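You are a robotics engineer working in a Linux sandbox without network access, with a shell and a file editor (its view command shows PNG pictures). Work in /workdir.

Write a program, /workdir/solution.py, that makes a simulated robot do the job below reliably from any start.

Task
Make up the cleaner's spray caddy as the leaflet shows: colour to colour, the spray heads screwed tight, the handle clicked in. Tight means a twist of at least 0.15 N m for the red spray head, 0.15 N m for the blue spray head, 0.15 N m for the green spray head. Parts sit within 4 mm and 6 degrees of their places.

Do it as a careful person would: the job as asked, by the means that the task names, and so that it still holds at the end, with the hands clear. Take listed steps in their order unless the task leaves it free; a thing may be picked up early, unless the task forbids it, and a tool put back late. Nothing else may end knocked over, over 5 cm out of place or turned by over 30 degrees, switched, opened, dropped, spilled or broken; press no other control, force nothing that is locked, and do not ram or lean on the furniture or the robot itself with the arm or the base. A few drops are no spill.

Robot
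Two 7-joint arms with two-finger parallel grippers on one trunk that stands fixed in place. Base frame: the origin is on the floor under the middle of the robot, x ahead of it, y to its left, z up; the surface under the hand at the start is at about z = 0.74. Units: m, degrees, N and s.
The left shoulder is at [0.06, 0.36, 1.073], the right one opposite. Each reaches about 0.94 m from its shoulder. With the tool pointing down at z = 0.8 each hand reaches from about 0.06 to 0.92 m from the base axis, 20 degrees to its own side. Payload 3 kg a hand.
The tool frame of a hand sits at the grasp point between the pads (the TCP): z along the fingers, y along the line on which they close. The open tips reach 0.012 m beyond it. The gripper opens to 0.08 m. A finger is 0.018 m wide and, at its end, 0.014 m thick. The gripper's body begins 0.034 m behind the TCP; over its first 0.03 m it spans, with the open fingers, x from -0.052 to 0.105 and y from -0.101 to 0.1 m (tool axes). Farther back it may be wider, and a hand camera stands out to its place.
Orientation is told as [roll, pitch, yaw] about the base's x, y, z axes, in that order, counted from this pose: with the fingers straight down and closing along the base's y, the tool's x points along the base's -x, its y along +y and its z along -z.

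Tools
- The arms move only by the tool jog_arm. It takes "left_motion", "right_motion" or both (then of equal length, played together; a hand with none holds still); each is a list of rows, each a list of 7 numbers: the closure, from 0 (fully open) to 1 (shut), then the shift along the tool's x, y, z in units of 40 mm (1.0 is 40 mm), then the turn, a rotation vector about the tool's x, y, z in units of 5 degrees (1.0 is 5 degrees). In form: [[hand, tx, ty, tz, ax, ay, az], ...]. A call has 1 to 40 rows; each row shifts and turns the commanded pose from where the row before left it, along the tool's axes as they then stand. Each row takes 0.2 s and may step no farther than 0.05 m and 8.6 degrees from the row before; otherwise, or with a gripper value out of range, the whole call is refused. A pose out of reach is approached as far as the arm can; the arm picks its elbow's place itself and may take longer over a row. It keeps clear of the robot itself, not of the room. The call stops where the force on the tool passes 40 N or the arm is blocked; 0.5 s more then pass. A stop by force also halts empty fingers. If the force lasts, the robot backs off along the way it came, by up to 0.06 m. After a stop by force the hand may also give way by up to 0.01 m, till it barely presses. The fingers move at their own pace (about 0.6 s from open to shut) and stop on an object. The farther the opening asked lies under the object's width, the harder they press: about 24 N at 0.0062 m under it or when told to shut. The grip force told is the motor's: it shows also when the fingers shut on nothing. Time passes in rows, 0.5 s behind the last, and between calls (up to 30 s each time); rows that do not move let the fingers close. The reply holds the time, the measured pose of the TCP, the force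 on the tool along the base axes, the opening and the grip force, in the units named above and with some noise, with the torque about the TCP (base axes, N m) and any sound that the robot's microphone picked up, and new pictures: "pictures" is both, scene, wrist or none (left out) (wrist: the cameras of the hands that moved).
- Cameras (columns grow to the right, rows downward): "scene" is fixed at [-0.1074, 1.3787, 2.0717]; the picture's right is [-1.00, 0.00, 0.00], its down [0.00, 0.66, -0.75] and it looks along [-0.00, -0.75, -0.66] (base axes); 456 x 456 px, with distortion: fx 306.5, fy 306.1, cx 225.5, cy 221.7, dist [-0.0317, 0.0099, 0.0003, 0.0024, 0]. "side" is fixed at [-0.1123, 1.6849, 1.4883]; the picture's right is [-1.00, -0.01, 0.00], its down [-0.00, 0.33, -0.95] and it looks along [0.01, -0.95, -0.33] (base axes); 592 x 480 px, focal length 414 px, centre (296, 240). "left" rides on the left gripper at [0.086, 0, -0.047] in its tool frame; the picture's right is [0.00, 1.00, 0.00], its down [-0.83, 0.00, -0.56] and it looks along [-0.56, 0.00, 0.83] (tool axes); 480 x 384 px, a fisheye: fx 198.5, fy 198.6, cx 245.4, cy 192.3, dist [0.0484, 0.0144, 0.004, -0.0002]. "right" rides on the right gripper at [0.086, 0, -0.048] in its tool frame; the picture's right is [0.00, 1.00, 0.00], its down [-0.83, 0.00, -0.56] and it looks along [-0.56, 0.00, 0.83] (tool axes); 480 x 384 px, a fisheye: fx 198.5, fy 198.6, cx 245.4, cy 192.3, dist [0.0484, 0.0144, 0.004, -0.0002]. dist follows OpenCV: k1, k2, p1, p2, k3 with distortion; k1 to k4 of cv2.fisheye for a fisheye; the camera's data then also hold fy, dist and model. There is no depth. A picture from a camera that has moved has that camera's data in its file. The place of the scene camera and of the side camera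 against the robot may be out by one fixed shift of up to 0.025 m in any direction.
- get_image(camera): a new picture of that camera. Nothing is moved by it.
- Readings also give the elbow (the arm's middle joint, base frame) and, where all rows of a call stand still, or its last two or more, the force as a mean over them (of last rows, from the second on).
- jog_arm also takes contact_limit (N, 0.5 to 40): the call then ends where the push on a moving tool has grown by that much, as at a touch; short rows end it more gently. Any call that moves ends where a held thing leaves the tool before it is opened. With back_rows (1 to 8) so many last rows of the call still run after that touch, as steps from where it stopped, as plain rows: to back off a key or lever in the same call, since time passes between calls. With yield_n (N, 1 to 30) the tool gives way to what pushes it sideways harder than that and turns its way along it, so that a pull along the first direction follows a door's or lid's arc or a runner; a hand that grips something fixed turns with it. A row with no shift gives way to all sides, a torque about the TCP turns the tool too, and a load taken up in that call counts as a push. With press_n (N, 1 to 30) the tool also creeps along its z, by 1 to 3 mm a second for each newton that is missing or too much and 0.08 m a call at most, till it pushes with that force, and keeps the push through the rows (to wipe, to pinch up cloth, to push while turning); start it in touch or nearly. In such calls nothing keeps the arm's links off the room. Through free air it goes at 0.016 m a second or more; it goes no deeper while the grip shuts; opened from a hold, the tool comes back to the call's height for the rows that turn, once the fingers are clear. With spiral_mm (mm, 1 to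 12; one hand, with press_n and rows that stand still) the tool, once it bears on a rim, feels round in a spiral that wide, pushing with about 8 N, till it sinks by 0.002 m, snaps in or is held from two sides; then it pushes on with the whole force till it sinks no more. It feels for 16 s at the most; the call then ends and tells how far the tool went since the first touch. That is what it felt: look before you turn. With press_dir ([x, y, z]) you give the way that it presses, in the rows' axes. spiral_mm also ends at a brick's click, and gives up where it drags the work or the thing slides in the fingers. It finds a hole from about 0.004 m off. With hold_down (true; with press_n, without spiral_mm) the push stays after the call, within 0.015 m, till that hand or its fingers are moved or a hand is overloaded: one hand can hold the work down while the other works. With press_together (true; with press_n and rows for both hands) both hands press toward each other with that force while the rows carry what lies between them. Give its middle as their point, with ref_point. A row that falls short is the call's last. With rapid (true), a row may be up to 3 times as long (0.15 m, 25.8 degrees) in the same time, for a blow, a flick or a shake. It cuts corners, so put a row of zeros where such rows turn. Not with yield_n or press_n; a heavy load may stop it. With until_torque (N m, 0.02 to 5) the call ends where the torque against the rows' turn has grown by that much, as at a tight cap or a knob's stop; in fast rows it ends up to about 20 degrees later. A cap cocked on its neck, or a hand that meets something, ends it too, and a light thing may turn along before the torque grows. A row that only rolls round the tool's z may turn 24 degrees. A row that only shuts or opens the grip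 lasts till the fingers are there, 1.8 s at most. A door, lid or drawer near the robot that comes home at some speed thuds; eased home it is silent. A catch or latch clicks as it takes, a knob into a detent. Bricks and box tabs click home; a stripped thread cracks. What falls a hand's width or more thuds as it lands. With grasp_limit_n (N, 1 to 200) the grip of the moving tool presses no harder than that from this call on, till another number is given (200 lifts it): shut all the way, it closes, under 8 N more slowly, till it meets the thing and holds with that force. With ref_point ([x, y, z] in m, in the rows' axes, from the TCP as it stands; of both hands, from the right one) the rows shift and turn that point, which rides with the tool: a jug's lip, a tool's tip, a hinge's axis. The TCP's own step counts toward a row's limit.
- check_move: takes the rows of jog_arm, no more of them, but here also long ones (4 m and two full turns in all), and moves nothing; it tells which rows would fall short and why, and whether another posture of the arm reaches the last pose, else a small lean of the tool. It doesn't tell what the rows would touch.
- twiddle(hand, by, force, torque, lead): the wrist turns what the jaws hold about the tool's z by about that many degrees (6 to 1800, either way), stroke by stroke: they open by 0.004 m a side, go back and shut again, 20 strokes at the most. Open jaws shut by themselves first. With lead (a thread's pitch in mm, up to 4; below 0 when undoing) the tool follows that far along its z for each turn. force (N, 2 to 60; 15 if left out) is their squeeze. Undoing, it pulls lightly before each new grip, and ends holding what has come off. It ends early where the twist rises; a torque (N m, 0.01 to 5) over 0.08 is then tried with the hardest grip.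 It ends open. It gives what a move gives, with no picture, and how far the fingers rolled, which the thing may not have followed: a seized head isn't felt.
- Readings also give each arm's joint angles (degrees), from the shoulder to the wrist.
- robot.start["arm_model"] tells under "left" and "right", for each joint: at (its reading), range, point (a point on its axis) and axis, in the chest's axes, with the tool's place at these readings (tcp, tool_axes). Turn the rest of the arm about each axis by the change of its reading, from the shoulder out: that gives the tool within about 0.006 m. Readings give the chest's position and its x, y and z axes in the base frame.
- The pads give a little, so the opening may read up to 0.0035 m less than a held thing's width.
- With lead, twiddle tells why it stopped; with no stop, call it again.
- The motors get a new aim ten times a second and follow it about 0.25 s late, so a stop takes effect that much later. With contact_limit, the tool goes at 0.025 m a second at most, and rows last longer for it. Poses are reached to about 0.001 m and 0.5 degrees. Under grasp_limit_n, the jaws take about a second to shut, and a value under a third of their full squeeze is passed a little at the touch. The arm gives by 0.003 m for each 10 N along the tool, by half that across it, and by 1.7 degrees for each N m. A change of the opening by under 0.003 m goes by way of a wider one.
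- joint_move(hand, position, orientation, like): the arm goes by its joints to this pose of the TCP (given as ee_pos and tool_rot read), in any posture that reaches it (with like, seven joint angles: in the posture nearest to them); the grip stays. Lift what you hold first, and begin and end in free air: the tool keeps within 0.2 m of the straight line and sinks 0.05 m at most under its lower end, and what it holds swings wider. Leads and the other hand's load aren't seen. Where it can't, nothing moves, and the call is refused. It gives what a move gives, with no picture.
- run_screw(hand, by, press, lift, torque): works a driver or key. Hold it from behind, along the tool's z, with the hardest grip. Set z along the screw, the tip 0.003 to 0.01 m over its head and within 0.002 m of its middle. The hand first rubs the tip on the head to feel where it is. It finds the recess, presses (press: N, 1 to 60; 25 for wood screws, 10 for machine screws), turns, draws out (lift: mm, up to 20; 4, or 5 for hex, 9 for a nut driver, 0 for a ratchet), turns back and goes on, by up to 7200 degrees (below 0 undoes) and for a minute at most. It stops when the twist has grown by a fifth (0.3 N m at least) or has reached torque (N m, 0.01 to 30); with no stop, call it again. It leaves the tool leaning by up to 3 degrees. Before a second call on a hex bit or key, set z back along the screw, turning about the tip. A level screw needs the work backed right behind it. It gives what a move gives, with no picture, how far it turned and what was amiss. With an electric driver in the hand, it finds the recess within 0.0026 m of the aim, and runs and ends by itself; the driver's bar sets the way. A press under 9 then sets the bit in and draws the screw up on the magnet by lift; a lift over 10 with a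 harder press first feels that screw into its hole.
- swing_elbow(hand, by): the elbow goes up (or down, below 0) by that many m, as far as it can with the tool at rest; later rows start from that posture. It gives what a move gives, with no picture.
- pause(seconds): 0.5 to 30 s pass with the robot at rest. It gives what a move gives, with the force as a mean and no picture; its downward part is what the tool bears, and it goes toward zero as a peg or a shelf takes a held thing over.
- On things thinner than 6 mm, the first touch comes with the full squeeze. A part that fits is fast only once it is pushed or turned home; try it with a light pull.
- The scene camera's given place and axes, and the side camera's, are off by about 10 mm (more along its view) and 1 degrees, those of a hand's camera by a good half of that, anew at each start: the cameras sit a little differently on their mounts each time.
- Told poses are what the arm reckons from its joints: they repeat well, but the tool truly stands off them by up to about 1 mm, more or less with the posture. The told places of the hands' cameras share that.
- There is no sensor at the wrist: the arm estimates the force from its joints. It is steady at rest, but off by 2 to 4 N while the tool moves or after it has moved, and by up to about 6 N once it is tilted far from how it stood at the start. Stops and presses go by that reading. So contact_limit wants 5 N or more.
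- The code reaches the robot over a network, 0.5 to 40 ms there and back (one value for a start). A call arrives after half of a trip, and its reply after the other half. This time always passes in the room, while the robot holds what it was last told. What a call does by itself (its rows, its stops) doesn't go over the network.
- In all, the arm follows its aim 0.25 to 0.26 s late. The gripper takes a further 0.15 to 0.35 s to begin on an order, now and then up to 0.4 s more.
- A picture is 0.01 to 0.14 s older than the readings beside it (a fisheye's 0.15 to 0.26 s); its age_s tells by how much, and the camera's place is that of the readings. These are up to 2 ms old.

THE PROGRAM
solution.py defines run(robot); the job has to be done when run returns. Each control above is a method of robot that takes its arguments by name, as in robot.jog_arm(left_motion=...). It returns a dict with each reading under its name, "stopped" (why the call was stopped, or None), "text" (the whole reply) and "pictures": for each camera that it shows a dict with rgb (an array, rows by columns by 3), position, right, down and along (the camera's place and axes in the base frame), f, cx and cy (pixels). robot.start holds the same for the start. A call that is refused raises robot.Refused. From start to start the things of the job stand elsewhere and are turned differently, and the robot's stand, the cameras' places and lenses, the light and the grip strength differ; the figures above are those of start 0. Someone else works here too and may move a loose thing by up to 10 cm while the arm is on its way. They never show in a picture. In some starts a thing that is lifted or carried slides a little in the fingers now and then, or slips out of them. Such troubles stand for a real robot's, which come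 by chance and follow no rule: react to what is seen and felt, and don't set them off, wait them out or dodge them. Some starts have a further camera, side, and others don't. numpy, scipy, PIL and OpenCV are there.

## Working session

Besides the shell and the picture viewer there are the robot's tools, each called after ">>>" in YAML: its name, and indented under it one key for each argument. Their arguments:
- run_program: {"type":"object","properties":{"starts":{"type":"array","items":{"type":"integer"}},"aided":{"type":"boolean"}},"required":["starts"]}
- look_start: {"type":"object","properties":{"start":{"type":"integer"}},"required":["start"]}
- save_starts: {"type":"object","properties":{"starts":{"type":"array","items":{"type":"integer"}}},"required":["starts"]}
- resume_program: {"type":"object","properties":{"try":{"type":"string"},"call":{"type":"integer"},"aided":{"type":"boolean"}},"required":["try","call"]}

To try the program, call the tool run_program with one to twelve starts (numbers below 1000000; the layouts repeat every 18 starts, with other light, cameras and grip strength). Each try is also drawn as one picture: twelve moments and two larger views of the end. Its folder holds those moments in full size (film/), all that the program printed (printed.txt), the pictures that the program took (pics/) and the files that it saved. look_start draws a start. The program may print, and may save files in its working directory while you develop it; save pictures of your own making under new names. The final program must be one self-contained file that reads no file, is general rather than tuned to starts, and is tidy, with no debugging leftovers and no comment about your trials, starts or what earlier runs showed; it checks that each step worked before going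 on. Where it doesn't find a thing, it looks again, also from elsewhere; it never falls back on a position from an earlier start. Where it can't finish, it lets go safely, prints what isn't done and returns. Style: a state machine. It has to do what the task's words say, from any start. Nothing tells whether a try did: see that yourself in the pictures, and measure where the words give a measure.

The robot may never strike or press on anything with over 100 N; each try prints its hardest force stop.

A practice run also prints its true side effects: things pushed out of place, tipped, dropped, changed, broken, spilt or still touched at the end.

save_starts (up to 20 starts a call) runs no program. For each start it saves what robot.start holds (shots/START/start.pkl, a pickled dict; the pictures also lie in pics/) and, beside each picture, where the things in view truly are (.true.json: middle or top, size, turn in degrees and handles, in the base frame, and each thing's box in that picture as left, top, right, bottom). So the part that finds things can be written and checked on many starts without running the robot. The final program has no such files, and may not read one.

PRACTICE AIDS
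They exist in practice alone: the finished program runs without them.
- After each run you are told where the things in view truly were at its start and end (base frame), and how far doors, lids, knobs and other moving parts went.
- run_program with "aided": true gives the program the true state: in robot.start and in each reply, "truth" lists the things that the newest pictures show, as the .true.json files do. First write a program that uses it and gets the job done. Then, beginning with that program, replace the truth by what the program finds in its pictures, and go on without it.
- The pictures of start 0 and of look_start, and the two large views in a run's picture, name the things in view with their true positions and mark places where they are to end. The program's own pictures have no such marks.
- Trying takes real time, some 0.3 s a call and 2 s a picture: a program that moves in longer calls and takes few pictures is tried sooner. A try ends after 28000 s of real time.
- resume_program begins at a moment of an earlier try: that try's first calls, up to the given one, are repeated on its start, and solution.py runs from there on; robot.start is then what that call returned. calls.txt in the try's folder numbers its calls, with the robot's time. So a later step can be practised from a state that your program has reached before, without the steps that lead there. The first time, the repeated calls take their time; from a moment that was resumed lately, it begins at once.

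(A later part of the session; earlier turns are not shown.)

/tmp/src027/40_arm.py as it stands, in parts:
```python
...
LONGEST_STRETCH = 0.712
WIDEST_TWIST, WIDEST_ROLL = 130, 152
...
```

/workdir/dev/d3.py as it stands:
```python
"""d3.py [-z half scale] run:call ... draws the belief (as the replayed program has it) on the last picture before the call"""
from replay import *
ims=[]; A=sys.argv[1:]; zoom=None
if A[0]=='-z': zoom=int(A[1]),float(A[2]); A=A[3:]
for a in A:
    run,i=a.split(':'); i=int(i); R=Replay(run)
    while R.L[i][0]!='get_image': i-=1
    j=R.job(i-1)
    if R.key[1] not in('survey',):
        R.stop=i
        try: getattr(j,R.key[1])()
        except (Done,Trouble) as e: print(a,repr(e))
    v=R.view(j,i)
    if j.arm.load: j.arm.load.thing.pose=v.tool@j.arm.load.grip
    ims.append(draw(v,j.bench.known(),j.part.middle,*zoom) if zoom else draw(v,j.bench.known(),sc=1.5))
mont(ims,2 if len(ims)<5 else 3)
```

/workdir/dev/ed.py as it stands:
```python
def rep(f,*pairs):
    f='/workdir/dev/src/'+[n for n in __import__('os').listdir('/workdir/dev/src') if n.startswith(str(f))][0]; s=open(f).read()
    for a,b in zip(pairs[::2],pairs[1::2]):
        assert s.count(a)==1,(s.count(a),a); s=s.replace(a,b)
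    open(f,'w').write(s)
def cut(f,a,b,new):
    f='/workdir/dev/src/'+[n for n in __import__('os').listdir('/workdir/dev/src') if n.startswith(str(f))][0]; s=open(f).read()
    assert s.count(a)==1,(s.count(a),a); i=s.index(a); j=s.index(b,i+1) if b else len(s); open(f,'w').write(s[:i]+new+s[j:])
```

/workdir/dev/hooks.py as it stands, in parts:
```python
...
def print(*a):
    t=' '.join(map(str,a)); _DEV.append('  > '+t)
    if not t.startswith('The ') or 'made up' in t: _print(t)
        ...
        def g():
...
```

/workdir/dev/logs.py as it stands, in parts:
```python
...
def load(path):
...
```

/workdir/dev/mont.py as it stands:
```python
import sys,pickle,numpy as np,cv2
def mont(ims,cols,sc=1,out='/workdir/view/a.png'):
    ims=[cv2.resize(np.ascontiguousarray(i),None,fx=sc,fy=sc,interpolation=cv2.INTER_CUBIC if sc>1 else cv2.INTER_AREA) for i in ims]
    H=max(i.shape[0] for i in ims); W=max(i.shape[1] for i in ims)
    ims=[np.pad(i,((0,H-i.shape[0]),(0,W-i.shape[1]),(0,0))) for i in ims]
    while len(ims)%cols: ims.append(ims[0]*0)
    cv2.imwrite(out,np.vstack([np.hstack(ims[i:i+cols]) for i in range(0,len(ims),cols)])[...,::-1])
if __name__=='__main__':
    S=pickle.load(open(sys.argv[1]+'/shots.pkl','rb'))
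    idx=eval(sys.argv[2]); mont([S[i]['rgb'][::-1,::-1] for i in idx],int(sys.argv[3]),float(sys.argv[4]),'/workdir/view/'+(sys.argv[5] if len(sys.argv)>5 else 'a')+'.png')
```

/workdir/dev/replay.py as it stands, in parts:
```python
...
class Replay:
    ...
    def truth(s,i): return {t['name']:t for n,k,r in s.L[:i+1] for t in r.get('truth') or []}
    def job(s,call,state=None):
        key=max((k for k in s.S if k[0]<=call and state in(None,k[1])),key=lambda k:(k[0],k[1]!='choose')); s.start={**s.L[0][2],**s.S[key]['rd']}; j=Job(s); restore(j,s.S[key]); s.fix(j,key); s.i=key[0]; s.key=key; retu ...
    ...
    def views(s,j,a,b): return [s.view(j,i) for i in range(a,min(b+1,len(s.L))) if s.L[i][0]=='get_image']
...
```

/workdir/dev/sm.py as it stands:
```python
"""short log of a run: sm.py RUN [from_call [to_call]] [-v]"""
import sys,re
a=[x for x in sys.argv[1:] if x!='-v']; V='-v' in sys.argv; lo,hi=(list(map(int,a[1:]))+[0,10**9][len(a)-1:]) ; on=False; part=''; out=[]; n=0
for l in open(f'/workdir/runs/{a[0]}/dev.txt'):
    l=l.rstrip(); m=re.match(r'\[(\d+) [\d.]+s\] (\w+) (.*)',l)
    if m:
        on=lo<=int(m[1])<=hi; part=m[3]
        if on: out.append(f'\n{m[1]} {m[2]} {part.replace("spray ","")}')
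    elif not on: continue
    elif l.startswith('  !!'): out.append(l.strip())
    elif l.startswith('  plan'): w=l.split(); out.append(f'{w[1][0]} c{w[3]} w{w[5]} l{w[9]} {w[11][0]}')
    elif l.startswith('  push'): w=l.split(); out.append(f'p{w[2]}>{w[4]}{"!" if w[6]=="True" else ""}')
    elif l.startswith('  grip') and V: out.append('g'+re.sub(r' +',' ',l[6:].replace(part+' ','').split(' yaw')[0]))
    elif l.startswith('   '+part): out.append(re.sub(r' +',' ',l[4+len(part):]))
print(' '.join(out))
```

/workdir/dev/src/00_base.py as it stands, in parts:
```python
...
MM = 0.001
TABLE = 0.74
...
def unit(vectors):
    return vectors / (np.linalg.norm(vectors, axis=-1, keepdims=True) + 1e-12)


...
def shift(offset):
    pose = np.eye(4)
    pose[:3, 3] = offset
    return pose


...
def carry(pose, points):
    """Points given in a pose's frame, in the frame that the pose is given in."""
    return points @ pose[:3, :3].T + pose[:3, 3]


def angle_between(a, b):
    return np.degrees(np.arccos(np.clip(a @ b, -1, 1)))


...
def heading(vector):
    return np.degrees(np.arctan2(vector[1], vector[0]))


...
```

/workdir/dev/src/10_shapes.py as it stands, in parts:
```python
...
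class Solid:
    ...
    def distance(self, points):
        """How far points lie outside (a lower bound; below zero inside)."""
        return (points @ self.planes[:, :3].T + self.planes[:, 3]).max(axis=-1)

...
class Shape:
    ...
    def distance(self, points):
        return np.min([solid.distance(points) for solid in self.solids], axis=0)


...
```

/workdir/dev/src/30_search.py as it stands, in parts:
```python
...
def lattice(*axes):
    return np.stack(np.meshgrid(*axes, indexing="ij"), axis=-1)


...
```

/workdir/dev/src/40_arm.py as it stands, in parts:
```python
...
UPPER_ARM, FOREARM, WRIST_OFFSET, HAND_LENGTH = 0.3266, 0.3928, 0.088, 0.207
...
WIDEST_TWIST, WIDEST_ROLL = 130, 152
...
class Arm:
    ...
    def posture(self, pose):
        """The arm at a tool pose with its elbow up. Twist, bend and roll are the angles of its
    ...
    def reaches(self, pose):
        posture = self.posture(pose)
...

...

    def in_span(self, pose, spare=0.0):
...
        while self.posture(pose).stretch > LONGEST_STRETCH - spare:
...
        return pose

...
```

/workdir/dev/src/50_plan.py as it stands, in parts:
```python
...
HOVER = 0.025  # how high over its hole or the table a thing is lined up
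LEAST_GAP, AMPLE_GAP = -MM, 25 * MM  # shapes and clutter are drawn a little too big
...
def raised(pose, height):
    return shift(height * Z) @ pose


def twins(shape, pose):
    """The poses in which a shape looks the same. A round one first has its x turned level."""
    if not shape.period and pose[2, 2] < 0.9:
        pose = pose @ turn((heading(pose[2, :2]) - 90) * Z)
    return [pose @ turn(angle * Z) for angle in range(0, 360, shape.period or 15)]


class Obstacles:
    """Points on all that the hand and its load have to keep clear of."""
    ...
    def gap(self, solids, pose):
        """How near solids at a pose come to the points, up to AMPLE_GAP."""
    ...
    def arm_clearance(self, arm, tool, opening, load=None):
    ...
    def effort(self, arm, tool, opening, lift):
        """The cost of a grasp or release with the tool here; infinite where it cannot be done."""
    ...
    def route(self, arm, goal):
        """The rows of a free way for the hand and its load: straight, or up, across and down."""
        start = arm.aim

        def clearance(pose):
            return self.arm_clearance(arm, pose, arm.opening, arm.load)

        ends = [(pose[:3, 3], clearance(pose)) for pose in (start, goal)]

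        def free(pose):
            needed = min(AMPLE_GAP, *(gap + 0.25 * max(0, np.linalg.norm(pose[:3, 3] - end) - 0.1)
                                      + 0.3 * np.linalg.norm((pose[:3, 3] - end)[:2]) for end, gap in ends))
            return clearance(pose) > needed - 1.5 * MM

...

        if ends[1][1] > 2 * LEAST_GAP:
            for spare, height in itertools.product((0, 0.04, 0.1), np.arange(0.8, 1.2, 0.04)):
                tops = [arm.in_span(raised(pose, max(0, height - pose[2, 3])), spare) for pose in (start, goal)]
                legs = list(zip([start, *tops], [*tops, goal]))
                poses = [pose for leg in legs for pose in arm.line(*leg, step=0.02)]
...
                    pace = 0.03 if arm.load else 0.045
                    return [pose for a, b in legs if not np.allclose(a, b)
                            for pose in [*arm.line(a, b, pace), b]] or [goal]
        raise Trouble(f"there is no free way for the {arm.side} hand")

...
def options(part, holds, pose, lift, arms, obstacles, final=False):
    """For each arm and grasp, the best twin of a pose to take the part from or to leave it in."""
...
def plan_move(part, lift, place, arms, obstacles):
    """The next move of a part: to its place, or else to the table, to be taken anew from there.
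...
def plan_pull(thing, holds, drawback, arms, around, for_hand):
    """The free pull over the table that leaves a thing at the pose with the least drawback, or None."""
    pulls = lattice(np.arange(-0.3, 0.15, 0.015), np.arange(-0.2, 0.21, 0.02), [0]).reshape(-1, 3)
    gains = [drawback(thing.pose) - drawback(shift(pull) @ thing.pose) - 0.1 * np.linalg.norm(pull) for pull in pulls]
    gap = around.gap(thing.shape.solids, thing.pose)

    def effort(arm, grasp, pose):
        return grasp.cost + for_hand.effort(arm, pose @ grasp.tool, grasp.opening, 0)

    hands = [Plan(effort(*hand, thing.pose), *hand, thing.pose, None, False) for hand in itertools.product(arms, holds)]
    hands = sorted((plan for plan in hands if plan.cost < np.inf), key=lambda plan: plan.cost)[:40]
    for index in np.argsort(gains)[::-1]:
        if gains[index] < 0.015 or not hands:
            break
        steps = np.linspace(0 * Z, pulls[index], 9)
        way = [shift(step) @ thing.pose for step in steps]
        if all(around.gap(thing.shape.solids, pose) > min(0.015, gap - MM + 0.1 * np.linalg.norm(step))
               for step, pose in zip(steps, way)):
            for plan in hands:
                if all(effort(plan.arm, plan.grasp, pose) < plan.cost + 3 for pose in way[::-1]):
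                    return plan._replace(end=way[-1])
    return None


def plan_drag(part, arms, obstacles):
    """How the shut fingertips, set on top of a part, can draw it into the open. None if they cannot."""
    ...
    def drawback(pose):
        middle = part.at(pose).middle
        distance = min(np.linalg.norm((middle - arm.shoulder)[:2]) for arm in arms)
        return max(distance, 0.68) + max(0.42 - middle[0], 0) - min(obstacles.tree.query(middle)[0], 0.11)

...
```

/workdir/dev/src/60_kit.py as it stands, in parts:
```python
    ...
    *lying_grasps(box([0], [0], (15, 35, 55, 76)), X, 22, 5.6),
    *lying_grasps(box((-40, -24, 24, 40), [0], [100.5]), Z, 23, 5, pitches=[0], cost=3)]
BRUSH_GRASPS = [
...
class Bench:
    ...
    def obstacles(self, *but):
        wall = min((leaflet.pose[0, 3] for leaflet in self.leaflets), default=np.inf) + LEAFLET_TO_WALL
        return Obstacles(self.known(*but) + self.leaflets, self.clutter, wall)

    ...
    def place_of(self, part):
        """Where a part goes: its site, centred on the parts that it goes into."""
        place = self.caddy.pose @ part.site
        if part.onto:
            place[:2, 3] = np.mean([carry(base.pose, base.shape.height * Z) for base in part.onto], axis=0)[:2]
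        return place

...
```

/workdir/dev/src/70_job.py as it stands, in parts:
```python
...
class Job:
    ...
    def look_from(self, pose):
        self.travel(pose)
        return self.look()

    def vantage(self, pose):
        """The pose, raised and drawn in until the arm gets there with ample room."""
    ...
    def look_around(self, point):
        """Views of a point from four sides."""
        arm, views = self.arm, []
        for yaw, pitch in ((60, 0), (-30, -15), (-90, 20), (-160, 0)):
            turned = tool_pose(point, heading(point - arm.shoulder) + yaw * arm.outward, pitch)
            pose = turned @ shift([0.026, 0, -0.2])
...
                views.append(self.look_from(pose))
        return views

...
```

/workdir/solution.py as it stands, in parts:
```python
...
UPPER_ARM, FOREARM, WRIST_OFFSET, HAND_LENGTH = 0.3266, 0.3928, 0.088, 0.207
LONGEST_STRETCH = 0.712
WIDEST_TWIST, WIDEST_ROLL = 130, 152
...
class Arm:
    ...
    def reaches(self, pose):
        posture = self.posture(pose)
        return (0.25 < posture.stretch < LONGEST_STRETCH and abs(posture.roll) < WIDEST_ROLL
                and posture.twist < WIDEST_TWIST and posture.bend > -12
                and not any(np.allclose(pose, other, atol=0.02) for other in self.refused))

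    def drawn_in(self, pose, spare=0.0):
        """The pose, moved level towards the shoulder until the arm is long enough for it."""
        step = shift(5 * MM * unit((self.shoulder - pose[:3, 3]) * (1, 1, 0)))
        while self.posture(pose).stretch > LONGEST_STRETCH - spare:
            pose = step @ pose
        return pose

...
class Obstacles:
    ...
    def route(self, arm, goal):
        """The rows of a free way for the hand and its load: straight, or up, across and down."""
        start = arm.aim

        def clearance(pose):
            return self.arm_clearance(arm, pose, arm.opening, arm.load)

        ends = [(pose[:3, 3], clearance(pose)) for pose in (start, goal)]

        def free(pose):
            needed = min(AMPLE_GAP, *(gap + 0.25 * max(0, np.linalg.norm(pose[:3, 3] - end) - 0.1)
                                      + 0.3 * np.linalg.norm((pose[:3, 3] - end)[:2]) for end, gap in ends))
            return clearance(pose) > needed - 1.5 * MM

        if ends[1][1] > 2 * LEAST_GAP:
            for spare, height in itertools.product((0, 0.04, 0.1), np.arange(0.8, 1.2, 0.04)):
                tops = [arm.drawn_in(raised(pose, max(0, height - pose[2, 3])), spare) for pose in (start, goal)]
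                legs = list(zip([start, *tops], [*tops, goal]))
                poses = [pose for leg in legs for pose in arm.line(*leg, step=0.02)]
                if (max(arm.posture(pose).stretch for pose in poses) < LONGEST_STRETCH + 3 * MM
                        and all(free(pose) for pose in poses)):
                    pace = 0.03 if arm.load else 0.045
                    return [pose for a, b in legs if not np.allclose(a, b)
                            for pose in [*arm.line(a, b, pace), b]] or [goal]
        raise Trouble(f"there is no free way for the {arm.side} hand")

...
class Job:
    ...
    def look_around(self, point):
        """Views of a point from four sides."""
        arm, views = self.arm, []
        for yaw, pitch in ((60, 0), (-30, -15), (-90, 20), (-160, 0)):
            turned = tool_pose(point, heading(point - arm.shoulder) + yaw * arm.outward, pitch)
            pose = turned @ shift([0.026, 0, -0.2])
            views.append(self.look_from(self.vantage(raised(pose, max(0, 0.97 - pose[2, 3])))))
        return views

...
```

```bash
cd /workdir/dev; cat > /tmp/e.py <<'E'
from ed import *
rep(40,'LONGEST_STRETCH = 0.712','SHORTEST_STRETCH, LONGEST_STRETCH = 0.25, 0.712  # from shoulder to wrist',
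'return (0.25 < posture.stretch < LONGEST_STRETCH and abs(posture.roll) < WIDEST_ROLL\n                and posture.twist < WIDEST_TWIST and posture.bend > -12\n                and not any(np.allclose(pose, other, atol=0.02) for other in self.refused))',
'''return (SHORTEST_STRETCH < posture.stretch < LONGEST_STRETCH and abs(posture.roll) < WIDEST_ROLL
                and posture.twist < WIDEST_TWIST and posture.bend > -12 and not self.has_refused(pose))

    def has_refused(self, pose):
        return any(np.allclose(pose, other, atol=0.02) for other in self.refused)''',
'''        """The pose, moved level towards the shoulder until the arm is long enough for it."""
        step = shift(5 * MM * unit((self.shoulder - pose[:3, 3]) * (1, 1, 0)))
        while self.posture(pose).stretch > LONGEST_STRETCH - spare:
            pose = step @ pose
''','''        """The pose, moved level towards or away from the shoulder until it is within the arm's span."""
        step = 5 * MM * unit((self.shoulder - pose[:3, 3]) * (1, 1, 0))
        while self.posture(pose).stretch > LONGEST_STRETCH - spare:
            pose = shift(step) @ pose
        while self.posture(pose).stretch < SHORTEST_STRETCH + spare / 2:
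            pose = shift(-step) @ pose
''')
rep(50,'''                if (max(arm.posture(pose).stretch for pose in poses) < LONGEST_STRETCH + 3 * MM
                        and all(free(pose) for pose in poses)):''','''                if all(within_span(pose) for pose in poses) and all(free(pose) for pose in poses):''',
'''        if ends[1][1] > 2 * LEAST_GAP:''','''        def within_span(pose):
            return SHORTEST_STRETCH - 0.03 < arm.posture(pose).stretch < LONGEST_STRETCH + 3 * MM

        if ends[1][1] > 2 * LEAST_GAP:''')
rep(70,'''            views.append(self.look_from(self.vantage(raised(pose, max(0, 0.97 - pose[2, 3])))))
''','''            pose = self.vantage(raised(pose, max(0, 0.97 - pose[2, 3])))
            if not arm.has_refused(pose):
                views.append(self.look_from(pose))
''')
E
PYTHONPATH=. python3 /tmp/e.py; sed -i 's/drawn_in/in_span/g' src/*.py x*.py hooks.py p*.py; grep -c in_span src/*.py
cat > t10.py <<'E'
from s2 import *
for run in sys.argv[1:]:
    R=Replay(run); key=[k for k in sorted(R.S) if k[1]=='drag'][0]; j=R.job(*key); b=j.bench; p=j.part
    print(run,key,p.name,p.middle,p.pose[:3,2],'caddy',b.caddy.middle,heading(b.caddy.pose[:3,0]))
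    why(b,j.arms[::-1],p,n=4)
    O=b.obstacles(p); im=np.full((500,500,3),255,np.uint8); c=p.middle
    def px(P): return np.c_[250-(P[:,1]-c[1])*1200,250-(P[:,0]-c[0])*1200].round().astype(int)
    for q,z in zip(px(O.points),O.points[:,2]): cv2.circle(im,tuple(q),2,(int(np.clip((z-.74)*1400,0,255)),0,int(255-np.clip((z-.74)*1400,0,255))),-1)
    for q in px(carry(p.pose,p.shape.cloud)): cv2.circle(im,tuple(q),2,(0,200,0),-1)
    cv2.imwrite(f'/tmp/top_{run}.png',im[...,::-1])
cv2.imwrite('/workdir/view/tops.png',np.vstack([np.hstack([cv2.imread(f'/tmp/top_{r}.png') for r in rr]) for rr in (sys.argv[1:3],sys.argv[3:5])]))
E
OMP_NUM_THREADS=1 python3 t10.py 027_start57 027_start63 027_start54 027_start55
```

```text
src/00_base.py:0
src/10_shapes.py:0
src/20_vision.py:0
src/30_search.py:0
src/40_arm.py:2
src/50_plan.py:3
src/60_kit.py:0
src/70_job.py:8
027_start57 (295, 'drag') green refill [ 0.64 -0.19  0.75] [-0.98  0.15  0.1 ] caddy [ 0.68 -0.02  0.76] -91.2051914802093
    g4 w11 lean 56 gap -5.4 ('clutter', 0, 0) r: st 0.449 roll -54 ac [-6, 18, -2, 3]
    g2 w11 lean 42 gap -5.4 ('clutter', 0, 0) r: st 0.486 roll -54 ac [-6, 12, -4, 0]
    g13 w11 lean 42 gap -5.4 ('clutter', 0, 0) r: st 0.486 roll -54 ac [-6, 12, -4, 0]
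    g11 w11 lean 56 gap -5.4 ('clutter', 0, 0) r: st 0.449 roll -54 ac [-6, 18, -2, 3]
027_start63 (349, 'drag') green refill [ 0.57 -0.24  0.75] [ 0.98 -0.14  0.1 ] caddy [ 0.48 -0.15  0.76] -175.4461398943874
    g26 w6 lean 6 gap -5.3 ('caddy', 1, 0) r: st 0.400 roll 99 ac [-5, 7, -5, -5]
    g25 w6 lean 6 gap -5.3 ('caddy', 0, 0) r: st 0.400 roll -81 ac [-5, 7, -5, -5]
    g30 w6 lean 14 gap -6.9 ('caddy', 3, 0) r: st 0.467 roll 121 ac [-7, 7, -6, -6]
    g29 w6 lean 14 gap -6.9 ('caddy', 2, 0) r: st 0.467 roll -59 ac [-7, 7, -6, -6]
027_start54 (670, 'drag') squeegee [ 0.82 -0.22  0.75] [-0.27  0.96  0.  ] caddy [ 0.6  -0.11  0.76] 165.98332627006954
    g184 w23 lean 0 gap 3.9 ('table', 0, 0) r: st 0.713 roll -43 ac [1, 25, 21, 21]
    g178 w23 lean 0 gap 3.9 ('table', 0, 0) r: st 0.713 roll -43 ac [1, 25, 21, 21]
    g167 w22 lean 20 gap -5.4 ('leaflet', 4, 0) r: st 0.692 roll 31 ac [-5, 10, 4, 7]
    g166 w22 lean 20 gap -5.4 ('leaflet', 4, 0) r: st 0.692 roll -149 ac [-5, 10, 4, 7]
027_start55 (681, 'drag') squeegee [ 0.72 -0.22  0.77] [-0.91  0.25  0.31] caddy [0.53 0.05 0.76] 55.76844023467568
    g189 w23 lean 51 gap -3.8 ('clutter', 0, 0) r: st 0.583 roll -116 ac [-4, 24, 2, 2]
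    g188 w23 lean 51 gap -3.8 ('clutter', 1, 0) r: st 0.583 roll 64 ac [-4, 22, 2, 2]
    g175 w23 lean 51 gap -3.8 ('clutter', 0, 0) r: st 0.583 roll -116 ac [-4, 24, 2, 2]
    g174 w23 lean 51 gap -3.8 ('clutter', 1, 0) r: st 0.583 roll 64 ac [-4, 22, 2, 2]
```

View /workdir/view/tops.png

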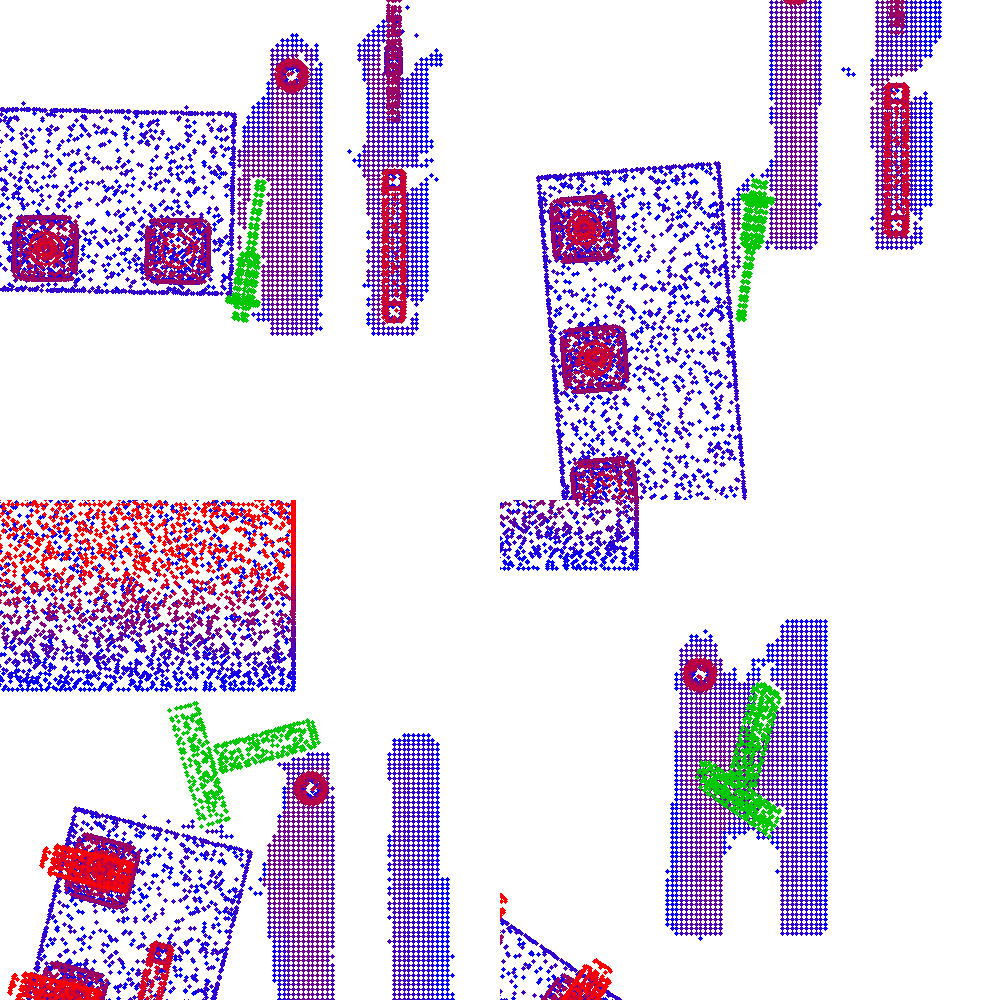

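```bash
cd /workdir/dev; cat src/30_search.py | sed -n '/^def leaflets/,$p'; sed -n '/^class Thing/,$p' src/10_shapes.py; cat p3.py; cat par.sh
```

```text
def leaflets(views, things):
    """The leaflets that lean at the back of the table, found where their print agrees in all views."""
    pitch = 6 * MM
    feet, sides = np.arange(0.65, 1.1, pitch), np.arange(-0.6, 1.0, pitch)
    sheet = carry(LEAFLET_LEAN, lattice(np.arange(0.02, 0.26, pitch), sides, [0])[:, :, 0])
    total, squares, count = np.zeros((3, len(feet), *sheet.shape[:2]))
    for view in views:
        pixels = view.project(sheet + lattice(feet, [0], [TABLE]))
        light = view.read(cv2.GaussianBlur(view.colours.mean(axis=-1), None, 1.5), pixels)
        seen = ndimage.minimum_filter1d(view.read(view.unexplained(things), pixels), 5)
        ink = seen * np.tanh(10 * (light - ndimage.uniform_filter1d(light, 5)))
        total, squares, count = total + ink, squares + ink ** 2, count + seen
    agreement = (total ** 2 - squares - 0.2 * (squares + 0.02 * count) * (count - 1)) / (count ** 2 + 4)
    agreement = agreement.sum(axis=1).clip(-0.5, 1.5)
    offsets = np.arange(-37, 38)
    found = []
    for _ in range(2):
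        sums = [sum(np.roll(agreement, (round(offset * np.radians(yaw)), -offset), (0, 1))
                    for offset in offsets) for yaw in range(-8, 9)]
        yaw, foot, side = np.unravel_index(np.argmax(sums), np.shape(sums))
        if np.max(sums) > 14:
            pose = shift([feet[foot], sides[side], TABLE]) @ turn((yaw - 8) * Z)
            found.append(Thing("leaflet", LEAFLET, pose))
            agreement[:, np.abs(sides - sides[side]) < 0.26] = -100
    return found


from replay import *
F=pickle.load(open(f'/tmp/fails{sys.argv[1]}.pkl','rb'))
for run,c,P in F+[('021_start44',0,None)]*(sys.argv[1]=='0'):
    j=Replay(run).job(c,'pick' if c else None)
    if c: j.part.pose=P
    else: restore(j,pickle.load(open(f'/workdir/runs/{run}/after.pkl','rb')))
    t=j.part; b=j.bench
    if options(t,t.grasps,t.pose,HOVER,j.arms,b.obstacles(t)): continue
    t0=time.time(); p=plan_drag(t,j.arms,b.obstacles(t)); print(run[9:],t.name[:5],f't{t.lean:.0f}',t.middle[:2],f'{time.time()-t0:.0f}s',end=' ')
    if p:
        t.pose=p.end; q=plan_move(t,HOVER,b.place_of(t),j.arms,b.obstacles(t)); print(p.arm.side,f'{p.cost:.1f} lean {angle_between((p.start@p.grasp.tool)[:3,2],-Z):.0f}',(p.end-p.start)[:2,3],q and round(q.cost))
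    else: print('none')
if sys.argv[1]=='1':
    R=Replay('018_start33'); c=[c for c,s in R.S if s=='fetch_caddy'][0]; j=R.job(c,'fetch_caddy'); p=j.bench.plan_fetch(j.arms); print((p.end-p.start)[:2,3],(j.plan.end-j.plan.start)[:2,3],j.bench.strain(p.end,j.arms),j.bench.strain(j.plan.end,j.arms))
export OMP_NUM_THREADS=1 OPENBLAS_NUM_THREADS=1
python3 $1 "$2" > /tmp/a.txt 2>&1 &
python3 $1 "$3" > /tmp/b.txt 2>&1; wait; cat /tmp/a.txt /tmp/b.txt
```

```bash
cd /workdir/dev; cat src/30_search.py | sed -n '/^def low_clutter/,/^def leaflets/p'; grep -n -A32 '^class Thing' src/*.py | cut -d- -f3-; python3 - <<'E'
from replay import *
R=Replay('027_start57'); T=R.truth(295); print(T.keys())
for k,t in T.items():
    if 'rack' in k or 'stand' in k or 'holder' in k: print(t)
E
```

```text
def low_clutter(views, things):
    """Points on the other low things: the space on the table through which no table is seen."""
    pitch = 4 * MM
    masks = [table_masks(view) & view.unexplained(things) for view in views]
    points = lattice(*(np.arange(*span, pitch) for span in SEARCH_AREA), TABLE + pitch * np.arange(1, 21))
    filled = np.zeros(points.shape[:3], bool)
    standing = np.ones(points.shape[:2], bool)
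    for level in range(points.shape[2]):
        other, plain, table = sum(view.read(mask, view.project(points[standing, level])).astype(int)
                                  for view, mask in zip(views, masks))
        standing[standing] = (plain < 2) | (table < 1) if level else (other >= 3 + plain) & (table < 2)
        filled[..., level] = standing
    return points[filled & ~ndimage.binary_erosion(filled)]


def leaflets(views, things):
src/20_vision.py:36:class Thing:
    """A shape at a pose, which is None while the thing has not been found."""

    def __init__(self, name, shape, pose=None):
        self.name, self.shape, self.pose = name, shape, pose

    def at(self, pose):
        return Thing(self.name, self.shape, pose)

    @property
    def middle(self):
        return carry(self.pose, self.shape.middle)

    @property
    def lean(self):
        return angle_between(self.pose[:3, 2], Z)

    @property
    def shows_from(self):
        """The height below which a rack may hide the thing."""
        return TABLE + self.shape.rack if self.shape.rack and self.lean < 20 else 0.0

    def distance(self, points):
        return self.shape.distance(carry(inverse(self.pose), points))

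    def depths(self, pieces, eye, points):
        """Like `depths`, for some of this thing's pieces."""
        found = np.full(len(points), np.inf)
        middle = self.middle - eye
        near = middle @ middle - (unit(points - eye) @ middle) ** 2 < self.shape.radius ** 2
        if pieces and near.any():
            found[near] = depths(pieces, self.pose, eye, points[near])
        return found
dict_keys(['spray caddy', 'red label bottle', 'red refill', 'blue label bottle', 'blue refill', 'green label bottle', 'green refill', 'keyboard brush', 'small yellow squeegee', 'red spray head', 'blue spray head', 'green spray head', 'black carrying handle', 'thumb nut', 'yellow network insert', 'white charger', 'black charger', 'leaflet'])
```

```bash
cd /workdir/dev; cat > /tmp/e.py <<'E'
from ed import *
rep(50,'''    gap = around.gap(thing.shape.solids, thing.pose)

''','''    around = Obstacles([], around.points[thing.distance(around.points) > 3 * MM])
    needed = min(0.015, around.gap(thing.shape.solids, thing.pose) - 5 * MM)

''','''        steps = np.linspace(0 * Z, pulls[index], 9)
        way = [shift(step) @ thing.pose for step in steps]
        if all(around.gap(thing.shape.solids, pose) > min(0.015, gap - MM + 0.1 * np.linalg.norm(step))
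               for step, pose in zip(steps, way)):
''','''        way = [shift(step) @ thing.pose for step in np.linspace(0 * Z, pulls[index], 12)]
        if all(around.gap(thing.shape.solids, pose) > needed for pose in way):
''')
E
PYTHONPATH=. python3 /tmp/e.py; cat > t10.py <<'E'
from s2 import *
for run in sys.argv[1].split():
    R=Replay(run); key=[k for k in sorted(R.S) if k[1]=='drag'][0]; j=R.job(*key); b=j.bench; t=j.part; C=b.clutter; P0=t.pose
    for x in (0,6,12):
        t.pose=P0; b.clutter=C[t.distance(C)>x*MM] if x else C; t0=time.time()
        q=plan_move(t,HOVER,b.place_of(t),j.arms,b.obstacles(t)); print(run,x,'move',q and (round(q.cost),q.grasp.width,round(angle_between((q.start@q.grasp.tool)[:3,2],-Z))),end=' ')
        p=plan_drag(t,j.arms,b.obstacles(t))
        if p:
            t.pose=p.end; q=plan_move(t,HOVER,b.place_of(t),j.arms,b.obstacles(t)); print('drag',p.arm.side,f'{p.cost:.1f} lean {angle_between((p.start@p.grasp.tool)[:3,2],-Z):.0f}',(p.end-p.start)[:2,3],q and round(q.cost),end=' ')
        print(f'{time.time()-t0:.0f}s')
E
sh par.sh t10.py "027_start57 027_start54" "027_start63 027_start55"
```

```text
027_start57 0 move None drag left 4.6 lean 30 [-0.16  0.04] 7 7s
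027_start57 6 move None drag left 4.6 lean 30 [-0.16  0.04] 7 7s
027_start57 12 move None drag left 4.6 lean 30 [-0.16  0.04] 7 7s
027_start54 0 move None 3s
027_start54 6 move None 3s
027_start54 12 move None 2s
027_start63 0 move None 3s
027_start63 6 move None 3s
027_start63 12 move None 3s
027_start55 0 move None 3s
027_start55 6 move None 2s
027_start55 12 move None 2s
```

```bash
cd /workdir/dev; cat > t10.py <<'E'
from s2 import *
import env
def dbg(thing, holds, drawback, arms, around, for_hand):
    pulls = lattice(np.arange(-0.3, 0.15, 0.015), np.arange(-0.2, 0.21, 0.02), [0]).reshape(-1, 3)
    gains = [drawback(thing.pose) - drawback(shift(pull) @ thing.pose) - 0.1 * np.linalg.norm(pull) for pull in pulls]
    around = Obstacles([], around.points[thing.distance(around.points) > 3 * MM])
    H=[(g.cost+for_hand.effort(a,thing.pose@g.tool,0,0),a.side,(thing.pose@g.tool)[:3,3],(thing.pose@g.tool)[:3,2]) for a in arms for g in holds]; H=sorted([h for h in H if h[0]<np.inf],key=lambda h:h[0])
    print(' holds',len(holds),'hands',len(H),H[:2]); out=[]
    for i in np.argsort(gains)[::-1]:
        if gains[i]<.015: break
        out.append((round(min(around.gap(thing.shape.solids,shift(s)@thing.pose) for s in np.linspace(0*Z,pulls[i],12))/MM,1),round(gains[i],3),pulls[i][:2].round(3).tolist()))
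    print(' ',[tuple(map(str,o)) for o in sorted(out)[::-1][:4]])
env.plan_pull=dbg
for run in sys.argv[1].split():
    R=Replay(run); key=[k for k in sorted(R.S) if k[1]=='drag'][0]; j=R.job(*key); b=j.bench; t=j.part; print(run)
    plan_drag(t,j.arms,b.obstacles(t))
E
sh par.sh t10.py "027_start54" "027_start63 027_start55"; python3 sm.py 027_start63 | grep -n -m3 -E "SURVEY green|DRAG" | cut -c1-120;  python3 sm.py 027_start55 | grep -E "SURVEY sq|DRAG" | head -4| cut -c1-120
```

```text
027_start54
 holds 782 hands 5 [(np.float64(2.951457644005049), 'right', array([ 0.81, -0.21,  0.77]), array([-0., -0., -1.])), (np.float64(3.123665246907779), 'right', array([ 0.81, -0.21,  0.77]), array([-0., -0., -1.]))]
  [('-2.7', '0.026', '[-0.015, 0.02]'), ('-2.7', '0.021', '[-0.015, 0.04]'), ('-4.0', '0.09', '[-0.3, -0.1]'), ('-4.0', '0.086', '[-0.3, -0.18]')]
027_start63
 holds 714 hands 0 []
  [('-5.7', '0.044', '[-0.165, -0.08]'), ('-6.0', '0.026', '[-0.18, -0.08]'), ('-6.2', '0.029', '[-0.12, -0.04]'), ('-6.3', '0.039', '[0.135, 0.1]')]
027_start55
 holds 563 hands 100 [(np.float64(4.844918341523318), 'right', array([ 0.69, -0.18,  0.84]), array([ 0., -0., -1.])), (np.float64(4.844918341523318), 'right', array([ 0.69, -0.18,  0.84]), array([ 0.,  0., -1.]))]
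  [('-5.2', '0.039', '[-0.075, 0.12]'), ('-5.2', '0.035', '[-0.09, 0.12]'), ('-5.2', '0.033', '[-0.105, 0.12]'), ('-5.2', '0.032', '[-0.12, 0.12]')]
20:244 SURVEY green refill err [ 0.4 -0.1 0.5] tilt 84.3/84 yaw 4.8/95.0 foot 0.726 
23:297 SURVEY green refill err [ 0.5 -0.2 0.2] tilt 84.0/84 yaw 36.9/95.0 foot 0.726 
25:349 DRAG green refill !! [349] no hand gets at the green refill err [ 0.5 -0.2 0.2] tilt 84.0/84 yaw 36.9/95.0 foot 0
575 SURVEY squeegee err [-0.3 -0.4 1. ] tilt 71.7/72 yaw 55.1/-125.0 foot 0.712 
628 SURVEY squeegee err [-0.3 -0.3 1.2] tilt 71.7/72 yaw 55.2/-125.0 foot 0.712 
681 DRAG squeegee !! [681] no hand gets at the squeegee err [-0.3 -0.3 1.2] tilt 71.7/72 yaw 55.2/-125.0 foot 0.712 
682 SURVEY squeegee err [-0.3 -0.3 0.6] tilt 71.6/72 yaw 55.0/-125.0 foot 0.712 
```

```bash
cd /workdir/dev; cat > /tmp/e.py <<'E'
from ed import *
rep(60,'[100.5]), Z, 23, 5, pitches=[0], cost=3)]','[100.5]), Z, 23, 5, pitches=[0, 40], cost=3)]')
E
PYTHONPATH=. python3 /tmp/e.py; cat > t10.py <<'E'
from s2 import *
for run in sys.argv[1].split():
    R=Replay(run); key=[k for k in sorted(R.S) if k[1]=='drag'][0]; j=R.job(*key); b=j.bench; t=j.part
    print(len(t.grasps),len(options(t,t.grasps,t.pose,HOVER,j.arms,b.obstacles(t))))
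    q=plan_move(t,HOVER,b.place_of(t),j.arms,b.obstacles(t)); print(run,'move',q and (round(q.cost),q.grasp.width,round(angle_between((q.start@q.grasp.tool)[:3,2],-Z))))
    why(b,j.arms[::-1],t,n=3)
E
OMP_NUM_THREADS=1 python3 t10.py 027_start55; sh par.sh p3.py 0 1
```

```text
214 0
027_start55 move None
    g205 w23 lean 51 gap -3.8 ('clutter', 0, 0) r: st 0.583 roll -116 ac [-4, 24, 2, 2]
    g204 w23 lean 51 gap -3.8 ('clutter', 1, 0) r: st 0.583 roll 64 ac [-4, 22, 2, 2]
    g175 w23 lean 51 gap -3.8 ('clutter', 0, 0) r: st 0.583 roll -116 ac [-4, 24, 2, 2]
1 red s t97 [0.72 0.44] 2s left 1.8 lean 0 [-0.22 -0.  ] 8
16 blue  t97 [ 0.78 -0.03] 2s right 2.4 lean 0 [-0.09  0.12] 13
30 green t180 [0.99 0.36] 1s left 4.6 lean 45 [-0.12 -0.02] 15
32 green t180 [0.9  0.37] 1s left 2.5 lean 30 [-0.06  0.02] 18
44 red s t97 [0.59 0.06] 3s left 2.3 lean 15 [-0.07 -0.04] 11
15 blue  t97 [0.87 0.27] 1s left 2.9 lean 15 [-0.3   0.04] 9
15 green t180 [0.83 0.15] 2s left 2.2 lean 15 [-0.03 -0.  ] 17
17 green t97 [ 0.81 -0.08] 2s right 3.3 lean 0 [-0.01 -0.06] None
4 blue  t97 [0.91 0.27] 1s left 3.2 lean 30 [-0.1  0.1] 11
9 green t97 [0.69 0.19] 3s left 1.7 lean 0 [ 0.   -0.08] 9
29 green t97 [0.96 0.3 ] 1s left 4.3 lean 30 [-0.15  0.1 ] 19
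33 green t97 [0.86 0.15] 1s left 2.5 lean 15 [-0.3  -0.02] 9
[-0.09  0.04] [-0.07  0.02] -0.025830654059351144 -0.015179301534143597
```

```bash
cd /workdir/dev; cat > t10.py <<'E'
from s2 import *
R=Replay('027_start55'); key=[k for k in sorted(R.S) if k[1]=='drag'][0]; j=R.job(*key); b=j.bench; t=j.part
print(t.pose, carry(t.pose,np.array([[-.05,0,.1],[.05,0,.1],[0,0,0]])).round(3).tolist())
O=b.obstacles(t); a=j.arms[1]
for tw in twins(t.shape,t.pose)[:1]:
  for i,g in enumerate(t.grasps):
    tool=tw@g.taking; lean=angle_between(tool[:3,2],-Z)
    if lean<62 and g.width>.0225 and i%2: print(i,round(lean),(g.tool[:3,3]/MM).round(),tool[:3,3].round(3).tolist(),round(O.arm_clearance(a,tool,g.opening)/MM,1))
E
OMP_NUM_THREADS=1 python3 t10.py; python3 d3.py -z 90 3 027_start55:674 027_start55:676 027_start55:678 2>&1 | tail -3; ls -t ../view | head -2
```

```text
[[ 0.4  -0.   -0.91  0.78]
 [ 0.58  0.77  0.25 -0.23]
 [ 0.71 -0.63  0.31  0.75]
 [ 0.    0.    0.    1.  ]] [[0.664, -0.235, 0.748], [0.705, -0.177, 0.818], [0.776, -0.232, 0.752]]
177 51 [-40. -10. 100.] [0.668, -0.237, 0.761] -5.2
185 20 [-29. -13. 100.] [0.672, -0.233, 0.771] -10.7
189 51 [-24. -10. 100.] [0.674, -0.228, 0.773] -6.5
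197 51 [ 24. -10. 100.] [0.694, -0.2, 0.807] -5.8
201 20 [ 35. -13. 100.] [0.698, -0.196, 0.816] -7.0
205 51 [ 40. -10. 100.] [0.7, -0.191, 0.818] -3.8
213 20 [ 51. -13. 100.] [0.705, -0.187, 0.828] -6.2
a.png
tops.png
```

```bash
cd /workdir/dev; grep -n "rack=" src/10_shapes.py | cut -c1-160; cat > t10.py <<'E'
from s2 import *
import json
H={}
for f in glob.glob('/workdir/shots/*/pics/*.true.json')+glob.glob('/workdir/shots/*/*.true.json'):
    d=json.load(open(f)); d=d if isinstance(d,list) else d.get('things',[])
    for t in d:
        if 'foot_top_z' in t: H[t['name']]=max(H.get(t['name'],0),t['foot_top_z'][1])
print(sorted(((round(v-.74,3),k) for k,v in H.items()),reverse=True)[:30])
R=Replay('027_start55'); key=[k for k in sorted(R.S) if k[1]=='drag'][0]; j=R.job(*key); b=j.bench; t=j.part; C=b.clutter
for x in np.arange(.64,.8,.016):
    print(f'{x:.3f}',' '.join(f"{(C[(abs(C[:,0]-x)<.0021)&(abs(C[:,1]-y)<.0021),2].max(initial=.74)-.74)/MM:3.0f}" for y in np.arange(-.16,-.31,-.008)))
E
OMP_NUM_THREADS=1 python3 t10.py
```

```text
136:    def __init__(self, key, solids, patches=(), rests=(), period=360, rack=0, glossy=False):
179:                 rests=[84.5 * X], period=0, rack=58)
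208:    rests=[89 * X, 180 * X], period=180, rack=34)
213:    rests=[90 * X], period=180, rack=34)
217:    rests=[88 * X], period=0, rack=58)
[(0.149, 'black carrying handle'), (0.135, 'keyboard brush'), (0.133, 'red label bottle'), (0.133, 'green label bottle'), (0.133, 'blue label bottle'), (0.121, 'red refill'), (0.121, 'green refill'), (0.121, 'blue refill'), (0.117, 'small yellow squeegee'), (0.066, 'red spray head'), (0.066, 'green spray head'), (0.063, 'white charger'), (0.058, 'blue spray head'), (0.042, 'spray caddy'), (0.03, 'yellow network insert'), (0.016, 'thumb nut')]
0.640  52  60  64  72  68   0   0   0   0   0   0  48  44  36  32  20   0   0   0
0.656  52  60  68  76  64  24   8   0  28   0  52  48  44  36  32  12   0   0   0
0.672  48  60  68  72  80  76  56  56   0   0   0  48  44  36  32   8   0   0   0
0.688  52  64  80  80  80  80  72  72  68  60  56  48  44  40  32  16   0   0   0
0.704  56  76  80  80  80  80  76  72  64  60  56  48  44  40  32   8   0   0   0
0.720  56  64  72  76  80  76  72  72  64  60  56  48  44  40  32  12   0   0   0
0.736  52  60  68  72  72  72  72  68   0  60  56  48  44  40  32   4   0   0   0
0.752  52  60  68  64  60  60  60   0   0   0  56  48  44  36  32   4   0   0   0
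0.768  52  60  68  56  52  48  48  48   0   0   0  52  48  40  32   4   0   0   0
0.784  56   0   0   0  48  36   0  32  32   0  36  40  48  40  32   4   0   0   0
0.800  52  76   0  60  56   0   0   0   4   4  20  40  44  40  32   4   0   0   0
```

View /workdir/view/a.png

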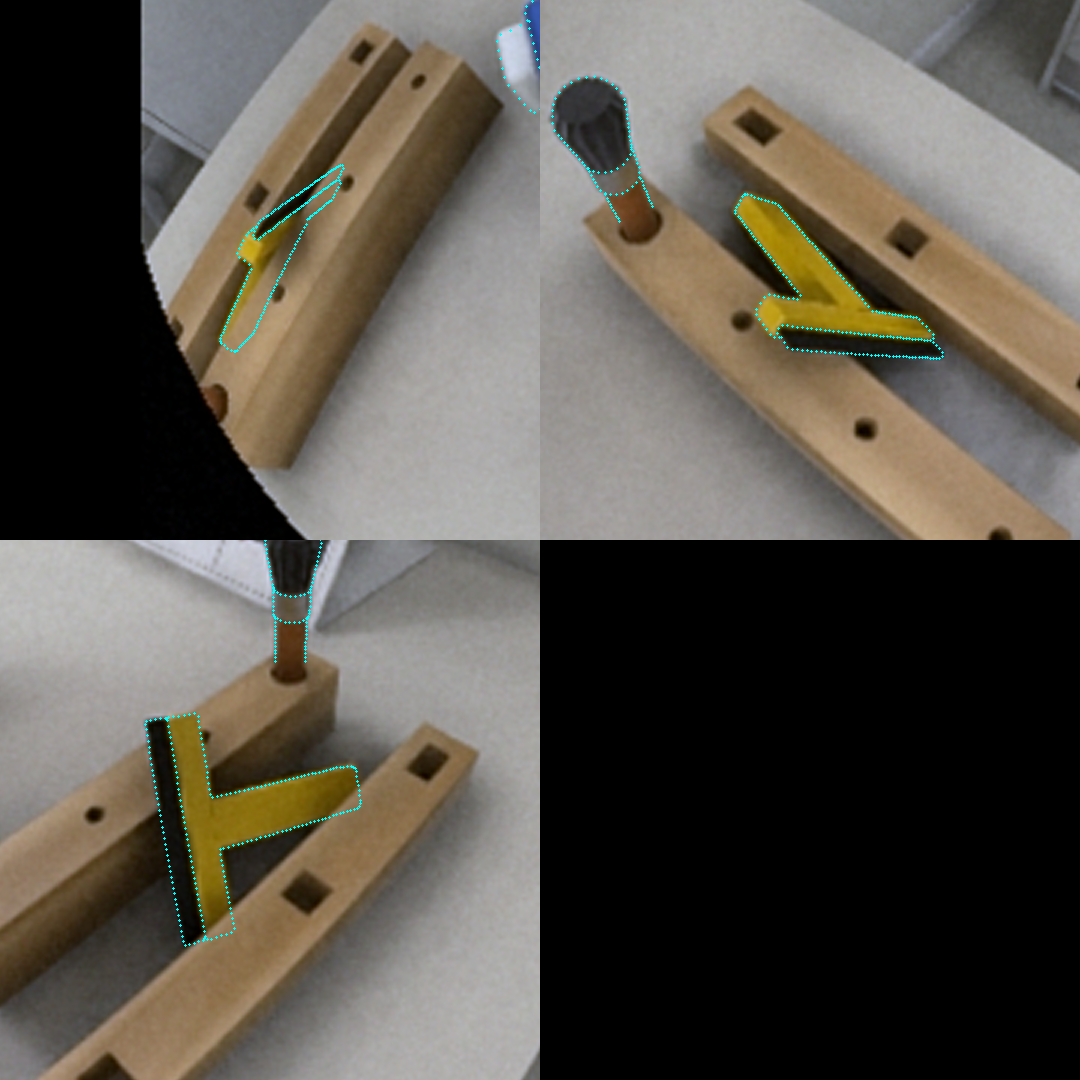

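```bash
cd /workdir/dev; cat > t10.py <<'E'
from s2 import *
H={}
for s in range(18):
    V,T=logs.load(f'/workdir/runs/012_start{s}')
    for t in (T.values() if isinstance(T,dict) else T):
        if t['name'] not in SH: H[t['name']]=max(H.get(t['name'],0),t['foot_top_z'][1])
print(sorted(((round(v-.74,3),k) for k,v in H.items()),reverse=True)[:12],len(H))
R=Replay('027_start55'); key=[k for k in sorted(R.S) if k[1]=='drag'][0]; j=R.job(*key); b=j.bench; t=j.part
for cap in (.064,.06):
    b.clutter[:,2]=np.minimum(b.clutter[:,2],TABLE+cap)
    q=plan_move(t,HOVER,b.place_of(t),j.arms,b.obstacles(t)); print(len(options(t,t.grasps,t.pose,HOVER,j.arms,b.obstacles(t))),'move',q and (round(q.cost),q.grasp.width,round(angle_between((q.start@q.grasp.tool)[:3,2],-Z))))
E
OMP_NUM_THREADS=1 python3 t10.py
```

```text
Traceback (most recent call last):
  File "/workdir/dev/t10.py", line 4, in <module>
    V,T=logs.load(f'/workdir/runs/012_start{s}')
        ~~~~~~~~~^^^^^^^^^^^^^^^^^^^^^^^^^^^^^^^
  File "/workdir/dev/logs.py", line 3, in load
    L=pickle.load(open(path+'/log.pkl','rb')); out=[]; rd={}; truth={}
                  ~~~~^^^^^^^^^^^^^^^^^^^^^^
FileNotFoundError: [Errno 2] No such file or directory: '/workdir/runs/012_start0/log.pkl'
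```

```bash
cd /workdir/dev; sed -i "s#^for s in range(18):#for s in sorted(glob.glob('/workdir/runs/012_start*'))+sorted(glob.glob('/workdir/runs/027_start*')):#; s#logs.load(f'/workdir/runs/012_start{s}')#logs.load(s)#" t10.py; OMP_NUM_THREADS=1 python3 t10.py; df -h /workdir | tail -1
```

```text
[(0.265, 'leaflet'), (0.073, 'black charger'), (0.063, 'white charger'), (0.052, 'socket trough'), (0.039, 'orange fuse carrier'), (0.03, 'yellow network insert'), (0.016, 'thumb nut')] 7
2 move (21, 0.023, 20)
2 move (20, 0.023, 20)
/dev/vda        252G  7.7G   74G  10% /
```

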